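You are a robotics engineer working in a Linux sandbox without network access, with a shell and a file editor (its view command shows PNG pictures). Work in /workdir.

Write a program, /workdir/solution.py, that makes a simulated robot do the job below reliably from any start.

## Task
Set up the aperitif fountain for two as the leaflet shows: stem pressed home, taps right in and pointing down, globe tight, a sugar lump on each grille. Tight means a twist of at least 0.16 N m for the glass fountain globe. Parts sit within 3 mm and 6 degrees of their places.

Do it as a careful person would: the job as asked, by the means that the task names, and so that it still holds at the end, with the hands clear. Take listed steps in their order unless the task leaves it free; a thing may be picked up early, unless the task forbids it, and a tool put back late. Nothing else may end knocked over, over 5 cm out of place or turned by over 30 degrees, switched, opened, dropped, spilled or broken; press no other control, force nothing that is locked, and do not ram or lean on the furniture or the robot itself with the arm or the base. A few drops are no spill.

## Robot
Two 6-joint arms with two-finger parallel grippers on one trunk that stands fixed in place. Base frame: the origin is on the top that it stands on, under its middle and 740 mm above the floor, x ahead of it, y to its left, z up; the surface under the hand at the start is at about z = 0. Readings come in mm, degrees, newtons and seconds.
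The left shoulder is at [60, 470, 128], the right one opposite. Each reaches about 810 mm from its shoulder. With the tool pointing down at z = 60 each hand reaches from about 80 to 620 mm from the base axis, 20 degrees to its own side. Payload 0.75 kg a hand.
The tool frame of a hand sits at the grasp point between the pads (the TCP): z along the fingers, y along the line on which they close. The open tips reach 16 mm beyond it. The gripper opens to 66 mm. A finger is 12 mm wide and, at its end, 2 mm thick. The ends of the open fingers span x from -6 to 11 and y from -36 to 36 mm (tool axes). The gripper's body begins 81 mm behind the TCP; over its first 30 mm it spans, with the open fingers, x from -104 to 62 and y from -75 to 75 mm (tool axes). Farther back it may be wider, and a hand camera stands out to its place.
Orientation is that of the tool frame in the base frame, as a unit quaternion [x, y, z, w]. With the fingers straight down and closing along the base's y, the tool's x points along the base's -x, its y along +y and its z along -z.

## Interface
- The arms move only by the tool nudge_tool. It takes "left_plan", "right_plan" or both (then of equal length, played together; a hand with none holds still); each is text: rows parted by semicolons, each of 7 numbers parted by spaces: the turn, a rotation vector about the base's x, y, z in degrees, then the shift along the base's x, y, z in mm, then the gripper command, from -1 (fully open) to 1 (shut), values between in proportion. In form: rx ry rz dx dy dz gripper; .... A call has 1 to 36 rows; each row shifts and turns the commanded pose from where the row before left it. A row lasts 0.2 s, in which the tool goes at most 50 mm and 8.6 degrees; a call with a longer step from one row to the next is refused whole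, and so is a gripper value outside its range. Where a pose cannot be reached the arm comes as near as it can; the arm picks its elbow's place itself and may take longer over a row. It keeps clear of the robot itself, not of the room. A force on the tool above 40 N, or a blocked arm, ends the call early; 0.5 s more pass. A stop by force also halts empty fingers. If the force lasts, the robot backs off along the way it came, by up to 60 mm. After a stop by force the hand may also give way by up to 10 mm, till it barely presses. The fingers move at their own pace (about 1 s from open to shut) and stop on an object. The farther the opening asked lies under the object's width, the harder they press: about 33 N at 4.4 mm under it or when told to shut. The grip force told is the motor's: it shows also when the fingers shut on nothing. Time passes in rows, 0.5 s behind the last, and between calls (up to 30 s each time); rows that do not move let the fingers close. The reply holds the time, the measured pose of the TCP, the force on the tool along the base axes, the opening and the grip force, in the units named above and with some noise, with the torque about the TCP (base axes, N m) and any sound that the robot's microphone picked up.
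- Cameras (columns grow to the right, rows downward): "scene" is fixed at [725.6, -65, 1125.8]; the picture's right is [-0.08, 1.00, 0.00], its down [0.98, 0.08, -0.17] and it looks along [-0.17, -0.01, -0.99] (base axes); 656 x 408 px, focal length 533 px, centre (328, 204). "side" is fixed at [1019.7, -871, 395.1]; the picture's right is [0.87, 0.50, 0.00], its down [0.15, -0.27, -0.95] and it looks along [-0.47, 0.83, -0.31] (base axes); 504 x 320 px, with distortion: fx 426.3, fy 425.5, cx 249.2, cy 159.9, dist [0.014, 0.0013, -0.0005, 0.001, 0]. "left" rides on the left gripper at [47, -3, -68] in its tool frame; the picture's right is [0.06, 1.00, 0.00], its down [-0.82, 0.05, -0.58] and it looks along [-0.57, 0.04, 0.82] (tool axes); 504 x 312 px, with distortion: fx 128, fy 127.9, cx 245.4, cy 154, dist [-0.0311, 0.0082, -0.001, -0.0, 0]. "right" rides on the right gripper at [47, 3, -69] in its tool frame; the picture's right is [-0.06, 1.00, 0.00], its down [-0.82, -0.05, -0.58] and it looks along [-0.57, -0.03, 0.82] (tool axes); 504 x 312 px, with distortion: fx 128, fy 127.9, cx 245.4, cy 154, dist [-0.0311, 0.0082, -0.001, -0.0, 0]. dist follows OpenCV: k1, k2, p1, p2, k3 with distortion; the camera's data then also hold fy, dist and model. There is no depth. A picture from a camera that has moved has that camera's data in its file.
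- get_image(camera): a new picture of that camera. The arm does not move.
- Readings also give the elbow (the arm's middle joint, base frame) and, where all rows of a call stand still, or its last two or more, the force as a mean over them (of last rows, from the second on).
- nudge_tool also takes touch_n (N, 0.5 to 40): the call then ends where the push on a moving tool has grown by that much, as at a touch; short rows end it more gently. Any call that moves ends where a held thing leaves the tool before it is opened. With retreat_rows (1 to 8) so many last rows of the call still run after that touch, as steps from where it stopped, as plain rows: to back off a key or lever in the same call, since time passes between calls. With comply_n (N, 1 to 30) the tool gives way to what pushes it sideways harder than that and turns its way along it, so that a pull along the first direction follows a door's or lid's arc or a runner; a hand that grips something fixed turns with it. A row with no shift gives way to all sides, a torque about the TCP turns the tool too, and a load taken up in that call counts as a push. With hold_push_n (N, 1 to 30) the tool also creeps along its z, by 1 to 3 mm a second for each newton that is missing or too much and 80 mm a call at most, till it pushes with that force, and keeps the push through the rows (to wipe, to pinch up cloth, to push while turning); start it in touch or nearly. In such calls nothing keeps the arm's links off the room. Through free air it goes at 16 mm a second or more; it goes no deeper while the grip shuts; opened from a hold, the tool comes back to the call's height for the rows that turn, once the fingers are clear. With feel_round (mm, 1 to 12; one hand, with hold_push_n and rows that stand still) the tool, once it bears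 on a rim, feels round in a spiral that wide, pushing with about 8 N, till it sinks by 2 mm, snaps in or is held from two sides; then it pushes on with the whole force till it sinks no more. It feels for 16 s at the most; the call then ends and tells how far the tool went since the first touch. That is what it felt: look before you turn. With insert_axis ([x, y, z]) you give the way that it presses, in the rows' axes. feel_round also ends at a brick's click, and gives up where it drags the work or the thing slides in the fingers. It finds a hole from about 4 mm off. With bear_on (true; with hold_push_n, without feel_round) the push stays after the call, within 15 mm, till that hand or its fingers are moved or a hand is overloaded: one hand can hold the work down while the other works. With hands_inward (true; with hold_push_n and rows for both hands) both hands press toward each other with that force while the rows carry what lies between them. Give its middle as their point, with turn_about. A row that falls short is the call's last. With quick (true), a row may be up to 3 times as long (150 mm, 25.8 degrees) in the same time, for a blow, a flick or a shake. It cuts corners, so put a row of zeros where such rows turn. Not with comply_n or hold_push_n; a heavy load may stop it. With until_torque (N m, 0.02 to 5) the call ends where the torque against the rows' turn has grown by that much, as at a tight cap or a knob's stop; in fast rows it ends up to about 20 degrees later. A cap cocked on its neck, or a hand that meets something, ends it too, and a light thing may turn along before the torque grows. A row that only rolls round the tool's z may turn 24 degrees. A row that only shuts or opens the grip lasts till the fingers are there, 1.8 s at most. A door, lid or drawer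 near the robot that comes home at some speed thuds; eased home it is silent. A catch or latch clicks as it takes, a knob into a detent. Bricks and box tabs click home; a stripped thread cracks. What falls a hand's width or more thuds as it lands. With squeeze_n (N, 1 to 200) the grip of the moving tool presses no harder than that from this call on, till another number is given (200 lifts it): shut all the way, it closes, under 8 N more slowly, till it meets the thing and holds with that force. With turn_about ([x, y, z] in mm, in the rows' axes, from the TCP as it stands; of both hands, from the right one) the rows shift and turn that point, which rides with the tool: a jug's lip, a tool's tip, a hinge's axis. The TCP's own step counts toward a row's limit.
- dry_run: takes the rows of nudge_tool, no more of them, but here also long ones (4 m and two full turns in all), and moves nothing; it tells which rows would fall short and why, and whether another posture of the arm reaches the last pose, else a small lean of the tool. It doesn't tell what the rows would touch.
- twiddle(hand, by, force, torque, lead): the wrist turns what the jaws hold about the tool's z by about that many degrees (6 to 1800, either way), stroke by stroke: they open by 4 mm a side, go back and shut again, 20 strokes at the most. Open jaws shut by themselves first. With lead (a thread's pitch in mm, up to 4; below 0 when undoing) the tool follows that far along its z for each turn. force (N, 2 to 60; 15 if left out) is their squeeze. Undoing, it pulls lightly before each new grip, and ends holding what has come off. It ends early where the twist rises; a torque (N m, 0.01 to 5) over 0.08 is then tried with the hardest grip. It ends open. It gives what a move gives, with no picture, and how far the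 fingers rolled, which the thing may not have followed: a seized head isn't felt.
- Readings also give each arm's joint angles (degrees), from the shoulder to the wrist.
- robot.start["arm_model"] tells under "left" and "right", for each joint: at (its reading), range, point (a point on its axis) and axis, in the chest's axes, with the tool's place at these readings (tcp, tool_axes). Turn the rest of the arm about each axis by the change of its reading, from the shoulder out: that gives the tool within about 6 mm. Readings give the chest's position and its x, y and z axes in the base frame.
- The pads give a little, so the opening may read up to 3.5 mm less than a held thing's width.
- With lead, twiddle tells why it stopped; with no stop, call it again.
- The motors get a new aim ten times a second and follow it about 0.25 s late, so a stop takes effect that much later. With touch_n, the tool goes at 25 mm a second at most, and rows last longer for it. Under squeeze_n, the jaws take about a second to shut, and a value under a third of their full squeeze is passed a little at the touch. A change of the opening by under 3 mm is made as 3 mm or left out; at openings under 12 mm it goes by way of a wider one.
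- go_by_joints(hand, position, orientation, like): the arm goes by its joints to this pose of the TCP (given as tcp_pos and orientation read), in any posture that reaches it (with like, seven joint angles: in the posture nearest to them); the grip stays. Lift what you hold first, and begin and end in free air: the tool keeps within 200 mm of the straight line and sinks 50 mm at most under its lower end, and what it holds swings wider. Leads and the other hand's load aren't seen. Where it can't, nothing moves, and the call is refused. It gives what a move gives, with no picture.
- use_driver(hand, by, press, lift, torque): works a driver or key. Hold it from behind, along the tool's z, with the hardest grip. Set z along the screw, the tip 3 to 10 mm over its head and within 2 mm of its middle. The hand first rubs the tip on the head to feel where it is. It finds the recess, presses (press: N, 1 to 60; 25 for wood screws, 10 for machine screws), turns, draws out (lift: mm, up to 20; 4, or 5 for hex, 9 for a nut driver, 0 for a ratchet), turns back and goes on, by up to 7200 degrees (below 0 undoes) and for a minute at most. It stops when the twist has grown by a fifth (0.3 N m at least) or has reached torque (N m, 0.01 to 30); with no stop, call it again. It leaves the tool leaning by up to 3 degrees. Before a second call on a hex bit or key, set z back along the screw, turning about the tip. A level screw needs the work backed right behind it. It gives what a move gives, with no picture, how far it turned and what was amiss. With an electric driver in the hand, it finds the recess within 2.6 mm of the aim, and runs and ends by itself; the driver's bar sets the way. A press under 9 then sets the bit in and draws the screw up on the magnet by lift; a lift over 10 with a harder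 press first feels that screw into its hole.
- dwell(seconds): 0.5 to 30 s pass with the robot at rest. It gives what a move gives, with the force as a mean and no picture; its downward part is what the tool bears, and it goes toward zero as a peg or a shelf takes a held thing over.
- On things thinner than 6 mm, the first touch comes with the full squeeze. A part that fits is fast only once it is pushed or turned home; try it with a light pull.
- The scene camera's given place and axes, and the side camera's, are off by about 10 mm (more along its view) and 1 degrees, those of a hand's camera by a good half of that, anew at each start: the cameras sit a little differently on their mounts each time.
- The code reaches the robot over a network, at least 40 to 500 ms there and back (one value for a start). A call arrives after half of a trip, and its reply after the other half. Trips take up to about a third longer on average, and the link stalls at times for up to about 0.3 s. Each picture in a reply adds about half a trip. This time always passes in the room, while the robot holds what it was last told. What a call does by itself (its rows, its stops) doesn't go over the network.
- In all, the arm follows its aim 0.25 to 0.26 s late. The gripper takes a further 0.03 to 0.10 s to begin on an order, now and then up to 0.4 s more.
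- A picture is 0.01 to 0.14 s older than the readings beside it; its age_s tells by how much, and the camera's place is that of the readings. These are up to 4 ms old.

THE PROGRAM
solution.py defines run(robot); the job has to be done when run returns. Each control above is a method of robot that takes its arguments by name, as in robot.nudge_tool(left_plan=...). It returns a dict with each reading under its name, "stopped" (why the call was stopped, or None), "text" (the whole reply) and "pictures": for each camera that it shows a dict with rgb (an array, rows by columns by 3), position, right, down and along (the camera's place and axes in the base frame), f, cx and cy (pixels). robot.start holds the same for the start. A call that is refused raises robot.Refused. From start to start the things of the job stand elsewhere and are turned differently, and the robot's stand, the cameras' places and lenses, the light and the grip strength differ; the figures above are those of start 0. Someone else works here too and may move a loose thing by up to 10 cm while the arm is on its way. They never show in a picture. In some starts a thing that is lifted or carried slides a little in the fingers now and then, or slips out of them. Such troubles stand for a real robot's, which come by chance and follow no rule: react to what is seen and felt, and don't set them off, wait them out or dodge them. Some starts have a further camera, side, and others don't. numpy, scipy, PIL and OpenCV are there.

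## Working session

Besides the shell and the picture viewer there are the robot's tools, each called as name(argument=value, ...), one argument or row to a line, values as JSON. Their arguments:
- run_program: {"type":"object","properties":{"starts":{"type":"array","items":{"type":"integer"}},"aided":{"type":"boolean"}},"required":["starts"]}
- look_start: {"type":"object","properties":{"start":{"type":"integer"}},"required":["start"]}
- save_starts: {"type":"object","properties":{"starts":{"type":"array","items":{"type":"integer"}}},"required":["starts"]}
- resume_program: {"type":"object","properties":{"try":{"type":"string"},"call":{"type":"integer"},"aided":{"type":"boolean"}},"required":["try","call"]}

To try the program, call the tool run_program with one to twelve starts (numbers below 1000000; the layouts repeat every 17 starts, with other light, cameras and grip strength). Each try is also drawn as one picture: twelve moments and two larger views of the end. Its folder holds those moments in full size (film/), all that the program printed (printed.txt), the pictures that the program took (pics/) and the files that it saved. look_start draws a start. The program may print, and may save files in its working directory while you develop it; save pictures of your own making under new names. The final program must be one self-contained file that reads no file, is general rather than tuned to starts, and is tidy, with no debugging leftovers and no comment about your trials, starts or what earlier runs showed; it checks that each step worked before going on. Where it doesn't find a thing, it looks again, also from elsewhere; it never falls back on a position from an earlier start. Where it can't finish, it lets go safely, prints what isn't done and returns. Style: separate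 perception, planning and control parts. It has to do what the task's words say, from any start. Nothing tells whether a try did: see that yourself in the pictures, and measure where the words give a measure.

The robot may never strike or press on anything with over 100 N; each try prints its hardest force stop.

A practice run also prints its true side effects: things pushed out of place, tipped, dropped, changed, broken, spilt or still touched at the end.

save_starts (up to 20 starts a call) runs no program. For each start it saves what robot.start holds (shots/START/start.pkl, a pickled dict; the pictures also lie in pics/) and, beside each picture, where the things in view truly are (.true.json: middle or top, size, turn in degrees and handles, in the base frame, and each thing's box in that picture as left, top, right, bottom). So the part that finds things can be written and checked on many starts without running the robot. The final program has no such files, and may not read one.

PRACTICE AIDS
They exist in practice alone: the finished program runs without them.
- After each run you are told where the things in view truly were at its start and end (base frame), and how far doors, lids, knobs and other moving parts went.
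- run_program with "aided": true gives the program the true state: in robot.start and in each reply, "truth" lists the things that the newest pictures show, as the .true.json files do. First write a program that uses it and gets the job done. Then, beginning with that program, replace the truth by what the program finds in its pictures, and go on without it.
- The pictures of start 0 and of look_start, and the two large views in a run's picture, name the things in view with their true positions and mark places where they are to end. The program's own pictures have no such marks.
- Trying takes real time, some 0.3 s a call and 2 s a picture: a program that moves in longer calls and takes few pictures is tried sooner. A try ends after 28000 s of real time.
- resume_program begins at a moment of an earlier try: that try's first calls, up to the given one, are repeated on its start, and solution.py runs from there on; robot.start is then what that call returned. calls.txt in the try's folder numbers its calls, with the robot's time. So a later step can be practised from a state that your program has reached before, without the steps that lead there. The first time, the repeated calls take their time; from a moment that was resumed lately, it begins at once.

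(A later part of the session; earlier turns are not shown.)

```bash
cd /workdir && cat src/10_grasp.py src/07_search.py src/07_search2.py
```

```text
PAD_X = 2.0         # the middle of the pads along the tool's x
HOVER = 19.0        # how far before the mouth of its seat a carried part first stops
BACK_OFF = 38.0     # how far behind a grip the open hand begins and ends


def opening_for(width, taking=True):
    return min(width + (15 if taking else 8), Tool.OPEN)


@dataclasses.dataclass
class Grips:
    """Ways to take a thing, one in each row of the arrays, in the thing's axes."""
    poses: np.ndarray   # of the TCP
    widths: np.ndarray
    middles: np.ndarray
    rolls: np.ndarray   # the axis of the round piece that is held, else zero
    costs: np.ndarray

    def __getitem__(self, rows):
        return Grips(*(column[rows] for column in vars(self).values()))


@functools.cache
def grips(kind):
    """All grips in which the gripper touches a thing only with its pads."""
    turns = (turn(Z, [0, 180])[:, None] @ turn(Y, np.arange(0, 360, 10))).reshape(-1, 4, 4)
    found = []
    for pinch, depth in itertools.product(kind.pinches, (3, 8, 13) if kind is KEY else (3, 7, 11)):
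        poses = frame(pinch.middle, pinch.axis, Z if abs(pinch.axis[2]) < 0.7 else X) @ turn(X, 90) @ turns @ shift([-PAD_X, 0, -depth])
        for gap, back, needed in ((pinch.width + 3.5, 0, 0), *((opening_for(pinch.width), back, 1.5) for back in (0, 10, 22))):
            balls = gripper_balls(gap)
            room = kind.shape.clearance(apply(poses @ shift(-back * Z), balls[:, :3])) - balls[:, 3]
            poses = poses[np.all(room > needed + (balls[:, 4] > 2) * 3, 1)]
        found.extend((pose, pinch.width, pinch.middle, pinch.roll, pinch.cost + (depth - 3) ** 2 / 130) for pose in poses)
    return Grips(*(np.array(column) for column in zip(*found)))


def stop_costs(space, tools, width, way, taking, least_slack, limit):
    """The cost of taking or leaving a thing at each of some tool poses; way is the thing's shift from or to there."""
    opening, costs = opening_for(width, taking), np.full(tools.shape[:-2], np.inf)
    balls = gripper_balls(opening)
    chosen = (tools[..., 2, :3] @ balls[:, :3].T + tools[..., 2, 3:] - balls[:, 3] - balls[:, 4]).min(-1) > least_slack
    joints = space.postures(np.stack([tools[chosen], tools[chosen] @ shift(-BACK_OFF * Z), shift(way) @ tools[chosen]]))
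    strain, slack = np.max(space.strain(joints) * [[1], [0.7], [0.7]], 0), np.full(chosen.sum(), 7.0)
    there, behind, under_way = joints
    for postures, gap in ((there, opening), ((2 * there + behind) / 3, opening), (behind, opening), (under_way, width)):
        hopeful = (strain < np.broadcast_to(limit, costs.shape)[chosen]) & (slack > least_slack)
        slack = np.where(hopeful, slack, -np.inf)
        slack[hopeful] = np.minimum(slack[hopeful], space.slack(postures[hopeful], gap, most=7))
    costs[chosen] = np.where(slack > least_slack, strain + np.square((7 - slack) / 6) + 0.6 * np.maximum(-slack, 0), np.inf)
    return costs


def grip_costs(space, kind, choices, poses, way, taking, limit):
    """The costs of a stop for each grip, each pose of the thing, and each of its alike axes; a limit goes for each grip."""
    tools = poses[:, None] @ kind.alike @ choices.poses[:, None, None]
    costs, limit = np.full(tools.shape[:-2], np.inf), np.broadcast_to(limit, len(tools))
    for width in np.unique(choices.widths):
        rows = (choices.widths == width) & (limit > 0)
        costs[rows] = stop_costs(space, tools[rows], width, way, taking, -3.5 if taking else 0, limit[rows, None, None])
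    return costs


def blindness(kind, in_tool):
    """A cost for holding a thing so that the hand's camera does not look toward its tip."""
    return np.clip((angle_between(apply(in_tool, FITS[kind].tip) - EYE, GAZE) - 36) / 10, 0, 1.5)


@dataclasses.dataclass
class Transfer:
    """How one hand takes a thing to a goal. The thing's axes are first changed to alike ones."""
    cost: float
    side: str = None
    alike: np.ndarray = None
    grip: np.ndarray = None     # the TCP in the thing's axes
    middle: np.ndarray = None   # the point between the pads, in the tool's axes
    roll: np.ndarray = None     # the axis about which the thing can roll between the pads, in its own axes
    width: float = None
    opening: float = None       # of the fingers before they shut
    goal: np.ndarray = None
    lift: np.ndarray = None     # the thing's first shift
    detour: bool = False        # whether the goal is only a stop on the way to a seat


def plan_transfer(space, kind, pose, goal, way, lift, limit, loose):
    """The best way for one arm to take a thing, loose or in a seat, from its pose to a goal, which it nears from way."""
    choices = grips(kind)
    costs = choices.costs + blindness(kind, inverse(choices.poses))
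    taking = grip_costs(space, kind, choices, pose[None], lift, loose, limit - costs)[:, 0]
    costs = costs + taking.min(1)
    leaving = grip_costs(space, kind, choices, goal[None], way, False, np.where(costs < limit, min(limit, 99) - costs, 0))[:, 0]
    costs = costs + leaving.min(1)
    row = costs.argmin()
    if not costs[row] < limit:
        return Transfer(limit)
    grip, turned = choices[row], kind.alike[leaving[row].argmin()]
    return Transfer(costs[row], space.side, kind.alike[taking[row].argmin()] @ inverse(turned), turned @ grip.poses,
                    apply(inverse(grip.poses), grip.middles), apply(turned, grip.rolls), grip.widths,
                    opening_for(grip.widths, loose), goal, lift)


def plan_either(room, part, goal, way, lift=45 * Z, limit=np.inf, loose=True):
    """The best transfer of a part to a goal, by either hand."""
    best = Transfer(limit)
    for side in SIDES:
        plan = plan_transfer(Space(room, side, [part], alone=True), part.kind, part.pose(), goal, way, lift, best.cost, loose)
        best = plan if plan.side else best
    return best


def approach(seat):
    return seat.way() * (FITS[seat.kind].depth + HOVER)


def plan_leaving(room, side, part, goals, way):
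    """The best of some goals for a part as it lies in a hand: the cost, the goal, and the part's alike axes for it."""
    kind, space = part.kind, Space(room, side, alone=True)
    costs = stop_costs(space, goals[:, None] @ kind.alike @ inverse(part.local), space.tool.gap + 1, way, False, -1, 99)
    if len(goals) > 1:
        costs += angle_between((goals[:, None] @ kind.alike)[..., 2, :3], part.pose()[2, :3]) / 40
    goal, alike = np.unravel_index(costs.argmin(), costs.shape)
    return costs.min(), goals[goal], inverse(kind.alike[alike])


def free_spots(room, part):
    """Spots on the table or a board with room for a part, spread over what the arms reach."""
    grid = GRID[::3, ::3]
    grid = grid + Z * room.ground(grid)[..., None]
    free = (grid[..., 0] > 200) & (grid[..., 0] < room.front - 60)
    free &= cv2.morphologyEx(grid[..., 2], cv2.MORPH_GRADIENT, disc(1)) == 0
    for shape, pose in room.clutter + [(body.shape, body.pose()) for body in room.bodies if body is not part and body.known]:
        for height in (7, 35):
            free[free] = shape.clearance(apply(inverse(pose), grid[free] + height * Z)) > 6
    roomy = 3 * CELL * cv2.distanceTransform(free.astype(np.uint8), cv2.DIST_L2, 5) - part.shape.radius
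    merit = np.minimum(roomy, 40) + 3 * np.minimum(roomy, 8)
    spots = []
    for x, y, side in [(*wish, side) for wish in ((450, 330), (370, 130), (340, 30), (520, 200), (340, 250)) for side in (1, -1)]:
        spots.append(grid.reshape(-1, 3)[(merit - norm(grid - [x, side * y, 0]) / 5).argmax()])
        merit[norm(grid - spots[-1]) < 45] = -np.inf
    return np.array(spots)


def plan_laying_down(room, side, part):
    """A pose on a free spot for a held part, firmly lying if that can be, and the part's alike axes for it."""
    spots = shift(free_spots(room, part))[:, None]
    for ups in (part.kind.rests, part.kind.ups, [part.pose()[2, :3]]):
        goals = (spots @ lying_poses(part.kind, 20, ups)).reshape(-1, 4, 4)
        cost, goal, alike = plan_leaving(room, side, part, goals, 25 * Z)
        if cost < 12:
            return goal, alike
    return None, None


def plan_detour(room, part, seat, limit):
    """A transfer that lays a part down elsewhere or otherwise, so that a hand can then take it to a seat.

    Where one such stop will not do, any stop that changes how the part lies serves as a beginning.
    """
    kind, choices, spaces = part.kind, grips(part.kind), [Space(room, side, [part], alone=True) for side in SIDES]

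    def ends(pose, way, taking):
        return [choices.costs + grip_costs(space, kind, choices, pose[None], way, taking, 8).min((1, 2)) for space in spaces]

    def leg(known_ends, rests, way, taking):
        best = np.full(len(rests), np.inf)
        for space, costs in zip(spaces, known_ends):
            rows = np.flatnonzero(costs < 8)
            rows = np.random.default_rng(0).permutation(rows)[:500]
            more = grip_costs(space, kind, choices[rows], rests, way, taking, 8).min(2, initial=np.inf)
            best = np.minimum(best, (costs[rows, None] + more).min(0, initial=np.inf))
        return best

    first, last = ends(part.pose(), 45 * Z, True), ends(seat.pose(), approach(seat), False)
    spots, best = sorted(free_spots(room, part), key=lambda spot: norm(spot - part.middle())), (limit, None)
    for count, (ups, spot) in enumerate(itertools.product((kind.rests, [part.pose()[2, :3]]), spots)):
        rests = shift(spot) @ lying_poses(kind, 36, ups)
        costs = leg(first, rests, 25 * Z, False)
        hopeful = costs < best[0]
        costs[hopeful] += np.minimum(leg(last, rests[hopeful], 45 * Z, True), 30 + 10 * (ups is not kind.rests))
        best = min(best, (costs.min(), rests[costs.argmin()]), key=lambda stop: stop[0])
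        if best[1] is not None and best[0] < 3 + count / 2:
            break
    if best[1] is None:
        return Transfer(limit)
    return dataclasses.replace(plan_either(room, part, best[1], 25 * Z), cost=best[0], detour=True)


def plan_pairing(room, parts, seats):
    """Pairs parts with seats so that all can get there, if need be by a detour; gives the easiest pair and its transfer."""
    plans = {(part, seat): plan_either(room, part, seat.pose(), approach(seat)) for part in parts for seat in seats}
    hard = {pair for pair, plan in plans.items() if plan.cost > 6}

    def cost(pair):
        return 6 if pair in hard else min(plans[pair].cost + 2 * plans[pair].detour, 60)

    while True:
        pairs = min((list(zip(order, seats)) for order in itertools.permutations(parts, len(seats))), key=lambda pairs: sum(map(cost, pairs)))
        unsettled = [pair for pair in pairs if pair in hard]
        if not unsettled:
            return *min(pairs, key=cost), plans[min(pairs, key=cost)]
        hard.remove(unsettled[0])
        detour = plan_detour(room, *unsettled[0], plans[unsettled[0]].cost - 2)
        plans[unsettled[0]] = detour if detour.side else plans[unsettled[0]]


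def awkwardness(room, poses):
    """How hard it is for the arms to work at the two ends of the plinth, for each of some poses of it."""
    bearings = np.arange(-110, 111, 20)
    slants = turn(Z, bearings)[:, None] @ turn(Y, [200, 212, 226]) @ HALF_TURN[:, None, None]
    tools = (HALF_TURN @ shift([RING_X, 0, 135]))[:, None, None, None] @ slants
    past_the_stem = np.square(np.maximum(np.abs(bearings) - 90, 0) / 20)[:, None]
    ends = []
    for side in SIDES:
        space = Space(room, side, [body for body in room.bodies if body.kind is not LEAFLET], alone=True)
        joints = space.postures(poses[:, None, None, None, None] @ tools)
        strain = space.strain(joints) + past_the_stem
        chosen = strain <= np.minimum(np.partition(strain.min(2), 2, axis=2)[:, :, None, 2:3], 6)
        strain[chosen] += np.square(np.maximum(7 - space.slack(joints[chosen], 30, most=7), 0) / 4)
        ends.append(np.minimum(np.where(chosen, strain, np.inf).min((2, 3)), 6).mean(2))
    left, right = ends
    return np.minimum((left + right[:, ::-1]).min(1), np.minimum(left, right).sum(1) + 3.5)


def plan_plinth(room, plinth):
    """A transfer that slides the plinth, as little as will do, to where the arms work well on it; None if it may stay."""
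    steps = np.array(list(itertools.product(range(-120, 21, 20), range(-80, 81, 20), [0], [0], [0], range(-90, 91, 15))), float)
    outline = np.column_stack([rounded(250, 120, (45, 29)), np.full(28, 4)])
    rim = np.vstack([along(a, b, 8) for a, b in zip(outline, np.roll(outline, 1, 0))])
    obstacles = Space(room, "left", [plinth], alone=True).obstacles

    def clearance(step):
        points = apply(nudged(plinth.pose(), step), np.vstack([rim, rim + 14 * Z]))
        return min(shape.clearance(apply(inverse(pose), points)).min() for shape, pose in obstacles)

    wanted = min(clearance(np.zeros(6)) - 1, 10)
    steps = np.array([step for step in steps if all(clearance(share * step) > wanted for share in np.linspace(1, 0, 7)[:-1])])
    goals = nudged(plinth.pose(), steps)
    costs = awkwardness(room, goals) + 0.6 * steps.any(1) + norm(steps) / 120
    least, best = costs[~steps.any(1)][0], None
    for i in np.argsort(costs)[:200]:
        if costs[i] < least:
            plan = plan_either(room, plinth, goals[i], 0 * Z, 0 * Z, min(2 * (least - costs[i]), 7))
            least, best = (costs[i] + plan.cost / 2, plan) if plan.side else (least, best)
    return best


def plan_stroke(space, pose, choices, way, costs=0):
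    """The longest turn, clockwise about the z of a pose, that one of some grips on the globe allows; it comes from way.

    Gives that grip as it is at the beginning, and the angle.
    """
    step, count = 6, 60
    turned = turn(Z, -step * np.arange(count)) @ choices[:, None]
    joints = space.postures(pose @ turned)
    good = space.strain(joints) < 1.3
    good[good] = space.slack(joints[good], Tool.OPEN) > 5
    onward = good & np.roll(good, -1, 1) & (np.abs(np.roll(joints, -1, 1) - joints).max(2) < 3 * step)
    runs = np.cumprod([np.roll(onward, -i, 1) for i in range(20)], 0)
    strains = np.minimum(space.strain(joints), 9)
    merit = sum(run * (1 - 0.4 * np.roll(strains, -i, 1)) for i, run in enumerate(runs))
    merit -= 8 * np.reshape(costs, (-1, 1)) + stop_costs(space, pose @ turned, grips(GLOBE).widths[0], way, True, 0, 9)
    row, first = np.unravel_index(merit.argmax(), merit.shape)
    return turned[row, first], step * runs[:, row, first].sum() * np.isfinite(merit.max())


def lying_poses(kind, step, ups=None):
    """Ways in which a thing can lie with its middle over the origin, on the plane z = 0."""
    poses = []
    for up in ups or kind.ups:
        upright = inverse(frame(np.zeros(3), up, X if abs(unit(up)[0]) < 0.7 else Z)) @ shift(-kind.shape.middle)
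        upright = shift(-Z * apply(upright, kind.shape.hull)[:, 2].min()) @ upright
        same = angle_between(kind.alike[:, :3, :3] @ up, up) < 1
        poses.extend(turn(Z, np.arange(0, 360 / same.sum(), step if same.sum() < 5 else 360)) @ upright)
    return poses


def fitness(edges, pixels, spread):
    """How well edges at those pixels agree with the picture's edges and with what stands out in it."""
    picture, rim = edges.picture, edges.contours
    inner, outer = (sample(picture.standout, pixels[..., rim, :] + s * edges.normals[rim]) for s in (-1.5, 2))
    return edges.layer.respond(pixels, edges.normals, spread).mean(-1) + (inner - outer).sum(-1) / max(rim.sum(), 1)


# How far a fit may stray from its first pose.
FREE, FIRM, SPUN, STILL = np.array([[6, 6, 5, 14, 14, 14], [6, 6, 1, 0.6, 0.6, 14], [0.8, 0.8, 0.5, 0.7, 0.7, 8], [0.2] * 6])


def polish(kind, pose, views, spread=FREE):
    """Fits a pose to the edges in several views: pairs of a picture and what may hide things in it.

    Gives the pose, the share of edges that match, and a score to compare fits by.
    """
    middle, first = shift(kind.shape.middle), pose
    prior = np.diag(spread ** -2)
    for reach, width in ((6, 3), (4, 2), (3, 1.2), (2, 0.8)):
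        seen = [Edges(picture, kind.shape, pose, blockers) for picture, blockers in views]
        seen = [edges.search(reach) for edges in seen if edges.count > 5]
        for _ in range(2):
            information, pull, steps = prior, -prior @ difference(pose @ middle, first @ middle), twists(pose @ middle)
            for more, further in (edges.information(pose, width) for edges in seen):
                information, pull = information + steps.T @ more @ steps, pull + steps.T @ further
            pose = nudged(pose @ middle, np.linalg.solve(information, pull)) @ inverse(middle)
    if not seen:
        return pose, 0, 0
    shares = unit([min(edges.count, 80) for edges in seen]) ** 2
    match = shares @ [edges.match(pose) for edges in seen]
    score = shares @ [fitness(edges, edges.picture.project(apply(pose, edges.local)), 0) for edges in seen]
    return pose, match, match + score / 2


def best_fit(kind, poses, shifts, views, count=8, spread=FREE):
    """The best fit of a thing that is near one of some poses, shifted by one of some shifts."""
    guesses = []
    for pose in poses:
        scores = np.zeros(len(shifts))
        for picture, blockers in views:
            edges = Edges(picture, kind.shape, pose, blockers, spacing=3)
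            if edges.count > 5:
                scores += fitness(edges, picture.project(apply(pose, edges.local) + shifts[:, None]), 1)
        guesses.append((scores.max(), shift(shifts[scores.argmax()]) @ pose))
    chosen = []
    for _, pose in sorted(guesses, key=lambda guess: -guess[0]):
        if len(chosen) < count and all(distance(pose @ kind.alike, other)[1].min() > 20 for other in chosen):
            chosen.append(pose)
    return max((polish(kind, pose, views, spread) for pose in chosen), key=lambda fit: fit[2])


def fit_lying(kind, spot, views, reach, tumbled=False):
    """The best fit of a thing near a spot: lying firmly on it, unless a leaning or raised pose is clearly better."""
    def fit(ups, heights, count, spread):
        poses = shift(spot) @ lying_poses(kind, 8 if kind.shape.radius > 60 else 15, ups)
        steps = np.arange(-reach, reach + 1, 3)
        return best_fit(kind, poses, np.array(list(itertools.product(steps, steps, heights))), views, count, spread)

    firm, free = fit(kind.rests, [0], 4, FIRM), fit(kind.ups, [0, 4, 9], 8, FREE)
    best = firm if firm[2] > free[2] - 0.04 else free
    if tumbled and best[1] < kind.least_match + 0.15:
        anyhow = fit(kind.leanings, [0, 6], 12, FREE)
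        best = best if best[2] > anyhow[2] - 0.06 else anyhow
    return best


def tinge(kind, pose, views):
    """How much of a thing's own colour there is just inside its contour."""
    hues = []
    for picture, blockers in views:
        edges = Edges(picture, kind.shape, pose, blockers)
        hues.extend(sample(picture.hues[kind.colour], edges.pixels - 2 * edges.normals)[edges.contours] if edges.count else [])
    return np.mean(hues or 0)


def slid(pose, toward, pinch, roll):
    """A pose moved toward another as far as the pads allow, whose pose is pinch: by sliding, turning, and rolling."""
    slip = difference(inverse(pinch) @ toward @ inverse(pose) @ pinch, np.eye(4))
    rolling = np.concatenate([np.zeros(3), (inverse(pinch) @ pose)[:3, :3] @ roll])
    return pinch @ nudged(np.eye(4), slip * [1, 0, 1, 0, 1, 0] + rolling * (rolling @ slip)) @ inverse(pinch) @ pose


def fit_held(part, pinch, roll, views):
    """The best fit of a thing that may have slid, turned and rolled between the pads, whose pose is pinch."""
    steps, rolls = np.arange(-10, 10.1, 1.25), np.arange(-16, 17, 8) if roll.any() else [0]
    rolled = turn_about(place(pinch), part.pose()[:3, :3] @ roll, rolls) @ part.pose()
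    poses = (turn_about(place(pinch), pinch[:3, 1], np.arange(-66, 67, 6))[:, None] @ rolled).reshape(-1, 4, 4)
    return best_fit(part.kind, poses, np.array(list(itertools.product(steps, [0], steps))) @ pinch[:3, :3].T, views, 4)


CELL = 3.0
GRID = np.stack(np.meshgrid(np.arange(-90, 810, CELL), np.arange(-720, 720, CELL), 0, indexing="ij"), -1)[:, :, 0]


def from_above(picture, image, height):
    """An image in a picture's pixels as seen from straight above, at some height; zero out of view."""
    pixels = picture.project(GRID + height * Z)
    return sample(image.astype(np.float32), pixels) * picture.inside(pixels, 1)


def stencil(shape, pose, line):
    """A filter that responds to a shape's outline as seen along a line, and not to what is round it."""
    halo = 2 + int(shape.radius / 40)
    half = int(shape.radius * norm(line / line[2]) / CELL) + halo + 2
    inside = np.zeros((2 * half + 1,) * 2, np.uint8)
    for corners in shape.corners:
        points = (corners - shape.middle) @ pose[:3, :3].T
        cells = (points - points[:, 2:] * line / line[2])[:, 1::-1] / CELL + half
        cv2.fillConvexPoly(inside, cv2.convexHull((cells * 16).round().astype(np.int32)), 1, shift=4)
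    ring = cv2.dilate(inside, disc(halo + 1)) - cv2.dilate(inside, disc(1))
    return (inside / inside.sum() - ring / ring.sum()).astype(np.float32) / 2


def likely_poses(kind, picture, evidence, allowed, poses=None, line=-Z):
    """The few places where a thing's outline best fits evidence from -1 to 1, as scores and poses."""
    poses = poses or lying_poses(kind, min(20, 700 / kind.shape.radius))
    heights = [round(apply(pose, kind.shape.middle)[2]) + 4 for pose in poses]
    charts = {height: from_above(picture, evidence, height) for height in set(heights)}
    best, which = np.zeros(allowed.shape, np.float32), np.zeros(allowed.shape, int)
    for i, (pose, height) in enumerate(zip(poses, heights)):
        scores = cv2.filter2D(charts[height], -1, stencil(kind.shape, pose, line), borderType=cv2.BORDER_CONSTANT)
        which[scores > best] = i
        best = np.maximum(best, scores)
    best *= allowed
    found = []
    while len(found) < 4 and best.max() > 0.1:
        cell = np.unravel_index(best.argmax(), best.shape)
        found.append((best[cell], shift(GRID[cell]) @ poses[which[cell]]))
        best[norm(GRID - GRID[cell]) < kind.shape.radius + 8] = 0
    return found
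```

```bash
cd /workdir && cat src/08_room.py src/09_space.py src/02_arm.py
```

```text
ROUGHLY_FLAT = [30, 30, 0.1, 0.05, 0.05, 2]     # how unsure the first pose of a thing is that lies flat on the table


class Room:
    """What is known of the hands, the cameras and the things on the table."""

    def __init__(self, start):
        self.belief = Belief()
        self.tools = {side: Tool(self.belief, Arm(start, side)) for side in SIDES}
        self.cameras = {"scene": Frame(self.belief, camera_pose(start["pictures"]["scene"]), [10, 10, 16, 1, 1, 1])}
        for side, tool in self.tools.items():
            mount = inverse(read_tcp(start, side)) @ camera_pose(start["pictures"][side])
            self.cameras[side] = Frame(self.belief, mount, [6, 6, 6, 0.5, 0.5, 0.5], tool)
        self.jaws = Body(self.belief, Kind("finger", FINGERS[1], "dark"), np.eye(4), np.zeros(6))
        self.bodies, self.clutter, self.front = [], [], None
        self.suspect = []   # balls round spots where something may lie that has not been made out
        self.read(start)

    def read(self, reply):
        for side, tool in self.tools.items():
            joints, tcp = np.delete(reply[side + "_joint angles"], 2), read_tcp(reply, side)
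            finer = tool.parent.arm.nearest(tcp, joints)
            if np.abs(finer - joints).max() < 0.25:
                joints = (joints + finer) / 2
            tool.read(joints, tcp, reply[side + "_finger_gap"])

    def add(self, kind, pose, sigma):
        self.bodies.append(Body(self.belief, kind, pose, sigma))
        return self.bodies[-1]

    def arm_as_balls(self, side, at_tool):
        linkage = self.tools[side].parent
        centres, radii, _ = arm_balls(linkage.arm, linkage.joints + linkage.offsets, at_tool)
        return Balls(apply(linkage.stand, centres), radii), np.eye(4)

    def blockers(self, camera, but=None):
        """All that may hide something from a camera."""
        found = [(body.shape, body.pose()) for body in self.bodies if body is not but and body.known and not body.shape.glassy]
        for side, tool in self.tools.items():
            found += tool.fingers() + ([] if side == camera else [self.arm_as_balls(side, GRIPPER_BALLS)])
        return found

    def calibrate_mount(self, picture):
        """Finds where a hand's camera sits, from the dark fingers in its picture."""
        tool, camera = self.tools[picture.camera], self.cameras[picture.camera]
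        dark = 1 / (1 + np.exp((picture.rgb.max(2) - 85) / 10))
        for size, spreads in ((4, (8, 8, 5, 5, 3, 3, 2, 2)), (1.6, (3, 3, 2, 2))):
            picture.pose = camera.pose()
            seen = [(Edges(picture, shape, pose, spacing=5), pose) for shape, pose in tool.fingers()]
            points = np.vstack([apply(pose, edges.local[edges.contours]) for edges, pose in seen])
            normals = np.vstack([edges.normals[edges.contours] for edges, _ in seen])

            def score(samples, spread):
                pixels = picture.project(points - size * samples[:, None])
                inner, outer = (sample(blurred(dark, spread), pixels + normals * spread * s) for s in (-1.2, 1.2))
                return (inner - outer).mean(1)

            camera.reset(tool, shift(size * cross_entropy(score, 3, spreads)) @ picture.pose, [1.5] * 3 + [0.45] * 3)
        matches = []
        for shape, pose in tool.fingers() * 2:
            self.jaws.shape = shape
            self.jaws.reset(tool, pose, [0.15] * 3 + [0.1] * 3)
            matches.append(sight(self.jaws, camera, picture, []) or 0)
        return min(matches[2:]) > self.jaws.kind.least_match

    def see(self, picture, bodies=None):
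        """Learns from a picture, beginning with the largest things in it."""
        camera = self.cameras[picture.camera]
        picture.pose = camera.pose()

        def looming(body):
            return picture.focal[0] * body.shape.radius / norm(body.middle() - place(picture.pose))

        for body in sorted(bodies or self.bodies, key=lambda b: (b.kind not in FLAT, -looming(b))):
            body.match = None
            if body.known and body.kind is not LEAFLET and looming(body) > (9 if body.inspected else 13):
                body.match = sight(body, camera, picture, self.blockers(picture.camera, body))
            picture.matches[body] = body.match or 0

    def lay(self, body, pose, sigma):
        """Notes that a thing lies on the table, where it is known as well as the nearest board is."""
        body.reset(self.landmark(place(pose)), pose, sigma, shift(apply(pose, body.shape.middle)))
        body.known = True

    def landmark(self, point):
        """The nearest board, or else the fixed camera."""
        return min(self.of_kind(*BOARDS), key=lambda board: norm(board.middle() - point), default=self.cameras["scene"])

    def under(self, point):
        """The spot on the ground under a point."""
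        return point * [1, 1, 0] + Z * self.ground(point)

    def has_room(self, kind, pose):
        """Whether a thing can be at a pose without reaching into another that has been made out."""
        points = apply(pose, kind.balls[:, :3])
        return all(body.shape.clearance(apply(inverse(body.pose()), points)).min() > -6
                   for body in self.bodies if body.known and (body.inspected or body.kind is LEAFLET))

    def held_by(self, side):
        return next((body for body in self.bodies if body.parent is self.tools[side]), None)

    def of_kind(self, *kinds):
        return [body for body in self.bodies if body.kind in kinds]

    def ground(self, points):
        """The height of the plinth, a board or the table under points."""
        heights = np.zeros(np.shape(points)[:-1])
        for body in self.of_kind(*FLAT):
            half, top = ((125, 60), SLAB) if body.kind is PLINTH else ((145, 135), BOARD_TOP)
            heights[np.all(np.abs(apply(inverse(body.pose()), points)[..., :2]) < half, -1)] = top
        return heights


class Finder:
    """Seeks things all over the table in one picture, leaving out what is accounted for."""

    def __init__(self, room, picture):
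        self.room, self.picture = room, picture
        picture.pose = room.cameras[picture.camera].pose()
        arms = [room.arm_as_balls(side, gripper_balls(tool.gap)) for side, tool in room.tools.items() if side != picture.camera]
        self.hidden = picture.covered(arms, 9) | picture.covered(sum((tool.fingers() for tool in room.tools.values()), []), 4)
        self.views = [(picture, room.blockers(picture.camera))]

    def evidence(self, hue, hidden=-0.6, grounds=BOARDS):
        known = [(body.shape, body.pose()) for body in self.room.bodies if body.known and body.kind not in grounds]
        taken = self.picture.covered(known + self.room.clutter, 2)
        return np.where(self.hidden, hidden, np.where(taken, -0.6, 2 * hue - 1))

    def table_front(self):
        """How far ahead the table reaches."""
        plain = from_above(self.picture, 1 - 2 * np.minimum(2 * self.picture.standout, 1), 0)[:, 40:-40].mean(1)
        return GRID[np.cumsum(plain * (GRID[:, 0, 0] > 450)).argmax(), 0, 0]

    def table_cells(self):
        return (GRID[..., 0] > 190) & (GRID[..., 0] < self.room.front + 10)

    def on_the_table(self, pose):
        """The pose flat on the table that looks like a given one."""
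        return frame(self.picture.on_plane(self.picture.project(place(pose)), 0), Z, pose[:3, 0])

    def flat_things(self, kinds, count):
        """The kinds and poses of large flat things that look alike at first sight, as they do when turned round."""
        found = []
        for score, pose in likely_poses(kinds[0], self.picture, self.evidence(self.picture.hues[kinds[0].colour], 0), self.table_cells()):
            if score > 0.6 and len(found) < count:
                fits = [(kind, *polish(kind, pose @ turn(Z, angle), self.views)) for kind in kinds for angle in range(0, 360, 90)]
                kind, pose, *_ = max(fits, key=lambda fit: fit[-1])
                found.append((kind, self.on_the_table(pose)))
        return found

    def moved(self, body):
        """The pose of a flat thing that may have been pushed over the table by a hand's width."""
        steps = np.arange(-108, 109, 4)
        blockers = [blocker for blocker in self.views[0][1] if norm(place(blocker[1]) - body.middle()) > 200]
        poses = body.pose() @ turn(Z, np.arange(-30, 31, 3))
        return self.on_the_table(best_fit(body.kind, poses, np.array(list(itertools.product(steps, steps, [0]))), [(self.picture, blockers)], 3)[0])

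    def leaflet(self):
        """The pose of the leaflet, which stands between the arms and faces the work."""
        between_the_arms = (GRID[..., 0] < 330) & (np.abs(GRID[..., 1]) < 330)
        facing = [pose for pose in lying_poses(LEAFLET, 2) if pose[0, 0] > 0.8]
        evidence = self.evidence(self.picture.hues["pale"], 0)
        found = likely_poses(LEAFLET, self.picture, evidence, between_the_arms, facing, [200, 0, 130] - place(self.picture.pose))
        return self.on_the_table(polish(LEAFLET, found[0][1], self.views)[0]) if found else None

    def clutter(self):
        """Balls over all that is too large to be a part."""
        unknown = (from_above(self.picture, self.evidence(self.picture.standout), 40) > 0) & (GRID[..., 0] < self.room.front - 40)
        cores = cv2.erode((unknown & self.table_cells()).astype(np.uint8), disc(62 / CELL), borderValue=0)
        spots = GRID[::8, ::8][(unknown & (cv2.dilate(cores, disc(100 / CELL)) > 0))[::8, ::8]]
        return [(Balls(np.vstack([spots + 25 * Z, spots + 70 * Z]), np.full(2 * len(spots), 28)), np.eye(4))] if len(spots) else []

    def part(self, kind, shunned=(), near=None):
        """The likeliest pose of a part, away from spots where it was sought in vain; None if none is likely."""
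        allowed, line = self.table_cells(), -Z
        for spot in shunned:
            allowed &= norm((GRID - spot)[..., :2]) > 22
        if near is not None:
            allowed &= norm((GRID - near)[..., :2]) < 70 + kind.shape.radius
            line = near - place(self.picture.pose)
        hue, grounds = self.picture.hues[kind.colour], BOARDS
        if kind.colour != "pale" and (shunned or near is not None):
            plinth = self.picture.covered([(body.shape, body.pose()) for body in self.room.of_kind(PLINTH)], 2)
            hue, grounds = np.where(plinth, ramp(hue, 0.7, 1), hue), FLAT
        likely = likely_poses(kind, self.picture, self.evidence(hue, grounds=grounds), allowed, line=line)
        best = (0, None)
        for score, pose in likely:
            if score > max(0.3, likely[0][0] - 0.15):
                pose, _, merit = fit_lying(kind, self.room.under(apply(pose, kind.shape.middle)), self.views, 3)
                best = max(best, ((score + merit / 2) * self.room.has_room(kind, pose), pose), key=lambda found: found[0])
        return best[1]


# ======================================================================================
# Planning
# ======================================================================================

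class Space:
    """Where one arm is free to go, as the room is believed to be now. Joint angles are the true ones."""

    def __init__(self, room, side, ignored=(), alone=False):
        self.side, self.tool = side, room.tools[side]
        self.arm = copy.copy(self.tool.parent.arm)
        self.arm.shoulder = apply(self.tool.parent.stand, self.arm.shoulder)
        self.joints = self.tool.parent.joints + self.tool.parent.offsets
        self.load = np.zeros((0, 5))
        self.obstacles = room.clutter + room.suspect
        for body in room.bodies:
            if body.parent is self.tool:
                self.carry(body.kind, body.local)
            elif body not in ignored and body.known:
                self.obstacles.append((body.shape, body.pose()))
        if not alone:
            self.obstacles.append(room.arm_as_balls(OTHER[side], gripper_balls(room.tools[OTHER[side]].gap)))

    def carry(self, kind, pose_in_tool):
        self.load = np.column_stack([apply(pose_in_tool, kind.balls[:, :3]), kind.balls[:, 3:]])

    def postures(self, poses):
        """The joint angles for tool poses, well away from limits and singularities; else NaN."""
        joints = self.arm.solve(poses)[0]
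        good = np.all((joints > self.arm.limits[:, 0] + 9) & (joints < self.arm.limits[:, 1] - 9), -1)
        return np.where((good & (joints[..., 2] > 31) & (joints[..., 4] > 17))[..., None], joints, np.nan)

    @staticmethod
    def strain(joints):
        """A cost that grows toward a stretched elbow, a straight wrist and the ends of the rolls."""
        def under(value, comfortable, span):
            return np.square(np.maximum(comfortable - value, 0) / span)

        rolls = under(-np.abs(joints[..., 3]), -110, 50) + under(-np.abs(joints[..., 5]), -140, 30)
        return np.nan_to_num(under(joints[..., 2], 58, 20) + under(joints[..., 4], 38, 16) + rolls, nan=np.inf)

    def slack(self, joints, gap, loaded=False, most=40.0):
        """How much room the arm has beyond its margins, in each of many postures."""
        flat = np.reshape(joints, (-1, 6))
        result, reached = np.full(len(flat), -np.inf), np.flatnonzero(~np.isnan(flat[:, 0]))
        at_tool = np.vstack([gripper_balls(gap), self.load]) if loaded else gripper_balls(gap)
        for chunk in np.array_split(reached, 1 + len(reached) // 400) if len(reached) else ():
            centres, radii, margins = arm_balls(self.arm, flat[chunk], at_tool)
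            keep_off = np.broadcast_to(radii + margins, centres.shape[:-1])
            off_its_base = norm((centres - self.arm.shoulder)[..., :2]) - np.where(np.arange(len(radii))[::-1] < len(at_tool), 90, -np.inf)
            free = np.minimum(np.minimum(centres[..., 2], off_its_base) - keep_off, most)
            for shape, pose in self.obstacles:
                near = norm(centres - apply(pose, shape.middle)) - shape.radius - keep_off < free
                if near.any():
                    room = shape.clearance(apply(inverse(pose), centres[near])) - keep_off[near]
                    free[near] = np.minimum(free[near], room)
            result[chunk] = free.min(1)
        return result.reshape(np.shape(joints)[:-1])

    def swept(self, poses):
        """The room that the arm takes up in some tool poses, as an obstacle."""
        joints = self.postures(poses)
        centres, radii, margins = arm_balls(self.arm, joints[~np.isnan(joints[:, 0])], gripper_balls(Tool.OPEN))
        return Balls(centres.reshape(-1, 3), np.tile(radii + margins, len(centres))), np.eye(4)

    def _passable(self, starts, ends, gap, wanted):
        """Whether straight joint moves keep clear; wanted gives the slack needed for each TCP place."""
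        count = int(np.clip(np.abs(ends - starts).max() / 2.5, 4, 45))
        path = starts + np.linspace(0, 1, count + 1)[1:, None, None] * (ends - starts)
        return np.all(self.slack(path, gap, True, 25) >= wanted(place(self.arm.tcp(path))), 0)

    def route(self, stations, gap):
        """Postures, straight between which the arm and its load get from station to station; None if there are none."""
        legs = [None if np.isnan(ends).any() else self._leg(np.array(ends), gap) for ends in itertools.pairwise(stations)]
        return sum(legs, []) if all(legs) else None

    def _leg(self, ends, gap):
        places, slacks = place(self.arm.tcp(ends)), self.slack(ends, gap, True) - 2
        random = np.random.default_rng(0)
        for comfort, growth in ((22, 0.25), (9, 0.1)):
            def wanted(tcp):
                return np.minimum(comfort, (slacks + growth * norm(tcp[..., None, :] - places)).min(-1))

            if self._passable(ends[:1], ends[1:], gap, wanted)[0]:
                return [ends[1]]
            for spread in (0.4, 1, 1.6):
                between = ends[0] + random.uniform(0, 1, (60, 1)) * (ends[1] - ends[0])
                vias = between + spread * random.normal([0, -14, 0, 0, 0, 0], [12, 12, 16, 18, 16, 18], (60, 6))
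                vias = self.postures(self.arm.tcp(vias))
                vias = vias[self.slack(vias, gap, True) > comfort]
                if not len(vias):
                    continue
                cost = norm((vias[:, None] - ends) * [2, 2, 1.5, 1, 1, 0.7])
                leaving, arriving = (np.flatnonzero(self._passable(end[None], vias, gap, wanted)) for end in ends)
                pairs = sorted(itertools.product(leaving, arriving),
                               key=lambda p: cost[p[0], 0] + cost[p[1], 1] + 1.5 * norm(vias[p[0]] - vias[p[1]]))
                for a, b in pairs[:12]:
                    if a == b or self._passable(vias[[a]], vias[[b]], gap, wanted)[0]:
                        return [vias[a], vias[b], ends[1]]
        return None

    def views(self, point, reach, keep_off):
        """Postures in which the hand's camera sees a point from that far, and the directions it looks in."""
        tilts = [(0, 0)] + list(itertools.product((18, 34, 50, 66, 80), range(0, 360, 30)))
        turns = np.array([turn(Z, bearing) @ turn(Y, 180 - tilt) @ turn(Z, roll)
                          for tilt, bearing in tilts for roll in range(0, 360, 30)])
        aim = unit([-0.22, 0, 1])
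        joints = self.postures(shift(point) @ turns @ shift(-EYE - reach * aim))
        good = self.slack(joints, Tool.OPEN, True) > keep_off
        return joints[good], turns[good, :3, :3] @ aim


def plan_view(room, side, point, reach, earlier=(), keep_off=12, but=None, square_to=0 * Z):
    """The best posture to see a point from, and its line of sight: unlike earlier ones, and square to some direction."""
    space = Space(room, side)
    blockers = [(shape, inverse(at)) for shape, at in room.blockers(side, but)]
    around_it = point + 14 * np.vstack([np.eye(3), -np.eye(3), np.zeros((2, 3))])
    best = (np.inf, None, None)
    for more in range(0, 150, 30):
        if more / 25 > best[0]:
            break
        joints, sights = space.views(point, reach + more, keep_off)
        costs = space.strain(joints) + norm(joints - space.joints) / 200 + more / 25
        costs += angle_between(sights, -Z) / (45 if len(earlier) else 25) + np.square(sights @ square_to / 0.13)
        if but is not None and but.shape.glassy:
            costs += 2 * (angle_between(sights, -Z) > 58)
        for line in earlier:
            costs += 6 * np.square(sights @ unit(line)) ** 2
        for i in np.argsort(costs)[:30]:
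            if costs[i] < best[0]:
                eye, near = point - sights[i] * (reach + more), around_it - sights[i] * 24
                hidden = np.any([shape.hides(apply(at, eye), apply(at, near)) for shape, at in blockers], 0)
                best = min(best, (costs[i] + 6 * hidden.mean(), joints[i], sights[i]), key=lambda view: view[0])
    return best[1:]
class Arm:
    """The six joints of one arm: waist, shoulder, elbow, forearm roll, wrist pitch, wrist roll."""

    def __init__(self, start, hand):
        model = start["arm_model"][hand]
        used = [i for i, axis in enumerate(model["axis"]) if norm(axis) > 0]
        points = np.array(model["point"])[used] + start["chest position"]
        tcp = np.add(model["tcp"], start["chest position"])
        self.hand = hand
        self.sense = np.sign(model["axis"][0][2])
        self.limits = np.array(model["range"])[used]
        self.shoulder = points[1]
        self.upper, self.fore = norm(points[2] - points[1]), norm(points[4] - points[2])
        self.tool = norm(tcp - points[4])
        self.bend = angle_between(points[2] - points[1], Z) - model["at"][used[1]]

    def links(self, q):
        """The poses of the six links, each on its joint's axis, and of the TCP."""
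        q = np.moveaxis(np.asarray(q, float), -1, 0)
        waist = shift(self.shoulder) @ turn(Z, self.sense * q[0])
        upper = waist @ turn(Y, q[1] + self.bend)
        elbow = upper @ shift(Z * self.upper) @ turn(Y, q[2] - self.bend)
        fore = elbow @ shift(Z * self.fore) @ turn(Z, self.sense * q[3])
        wrist = fore @ turn(Y, q[4])
        hand = wrist @ turn(Z, self.sense * q[5])
        return waist, upper, elbow, fore, wrist, hand, hand @ shift(Z * self.tool)

    def tcp(self, q):
        return self.links(q)[-1]

    def joint_twists(self, q):
        """The motion of space for one degree of each joint, as columns."""
        axes = (self.sense * Z, Y, Y, self.sense * Z, Y, self.sense * Z)
        spins = np.array([link[:3, :3] @ axis for link, axis in zip(self.links(q), axes)])
        origins = np.array([place(link) for link in self.links(q)[:6]])
        return np.hstack([np.cross(origins, spins), spins]).T * RAD

    def solve(self, poses):
        """Both postures (wrist bent down, wrist bent up) for each pose; NaN where there is none."""
        wrist = place(poses) - poses[..., :3, 2] * self.tool - self.shoulder
        span = norm(wrist)
        reached = span < self.upper + self.fore
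        slope = angle_between(wrist, Z)

        def corner(near, far):
            return np.arccos(np.clip((near ** 2 + span ** 2 - far ** 2) / (2 * near * span), -1, 1)) / RAD

        waist = heading(wrist)
        shoulder = slope - corner(self.upper, self.fore) - self.bend
        forearm = slope + corner(self.fore, self.upper)
        m = np.swapaxes(turn(Z, waist) @ turn(Y, forearm), -1, -2) @ poses
        postures = []
        for side in (1, -1):
            pitch = side * np.arccos(np.clip(m[..., 2, 2], -1, 1)) / RAD
            roll = np.arctan2(side * m[..., 1, 2], side * m[..., 0, 2]) / RAD
            spin = np.arctan2(side * m[..., 2, 1], -side * m[..., 2, 0]) / RAD
            q = np.stack([self.sense * waist, shoulder, forearm - shoulder,
                          self.sense * roll, pitch, self.sense * spin], -1)
            inside = reached & np.all((q > self.limits[:, 0]) & (q < self.limits[:, 1]), -1)
            postures.append(np.where(inside[..., None], q, np.nan))
        return np.stack(postures)

    def nearest(self, poses, like):
        """For each pose the posture that is nearest to like."""
        both = self.solve(poses)
        apart = np.nan_to_num(np.abs(both - like).sum(-1), nan=np.inf)
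        return np.where((apart[0] <= apart[1])[..., None], both[0], both[1])
```

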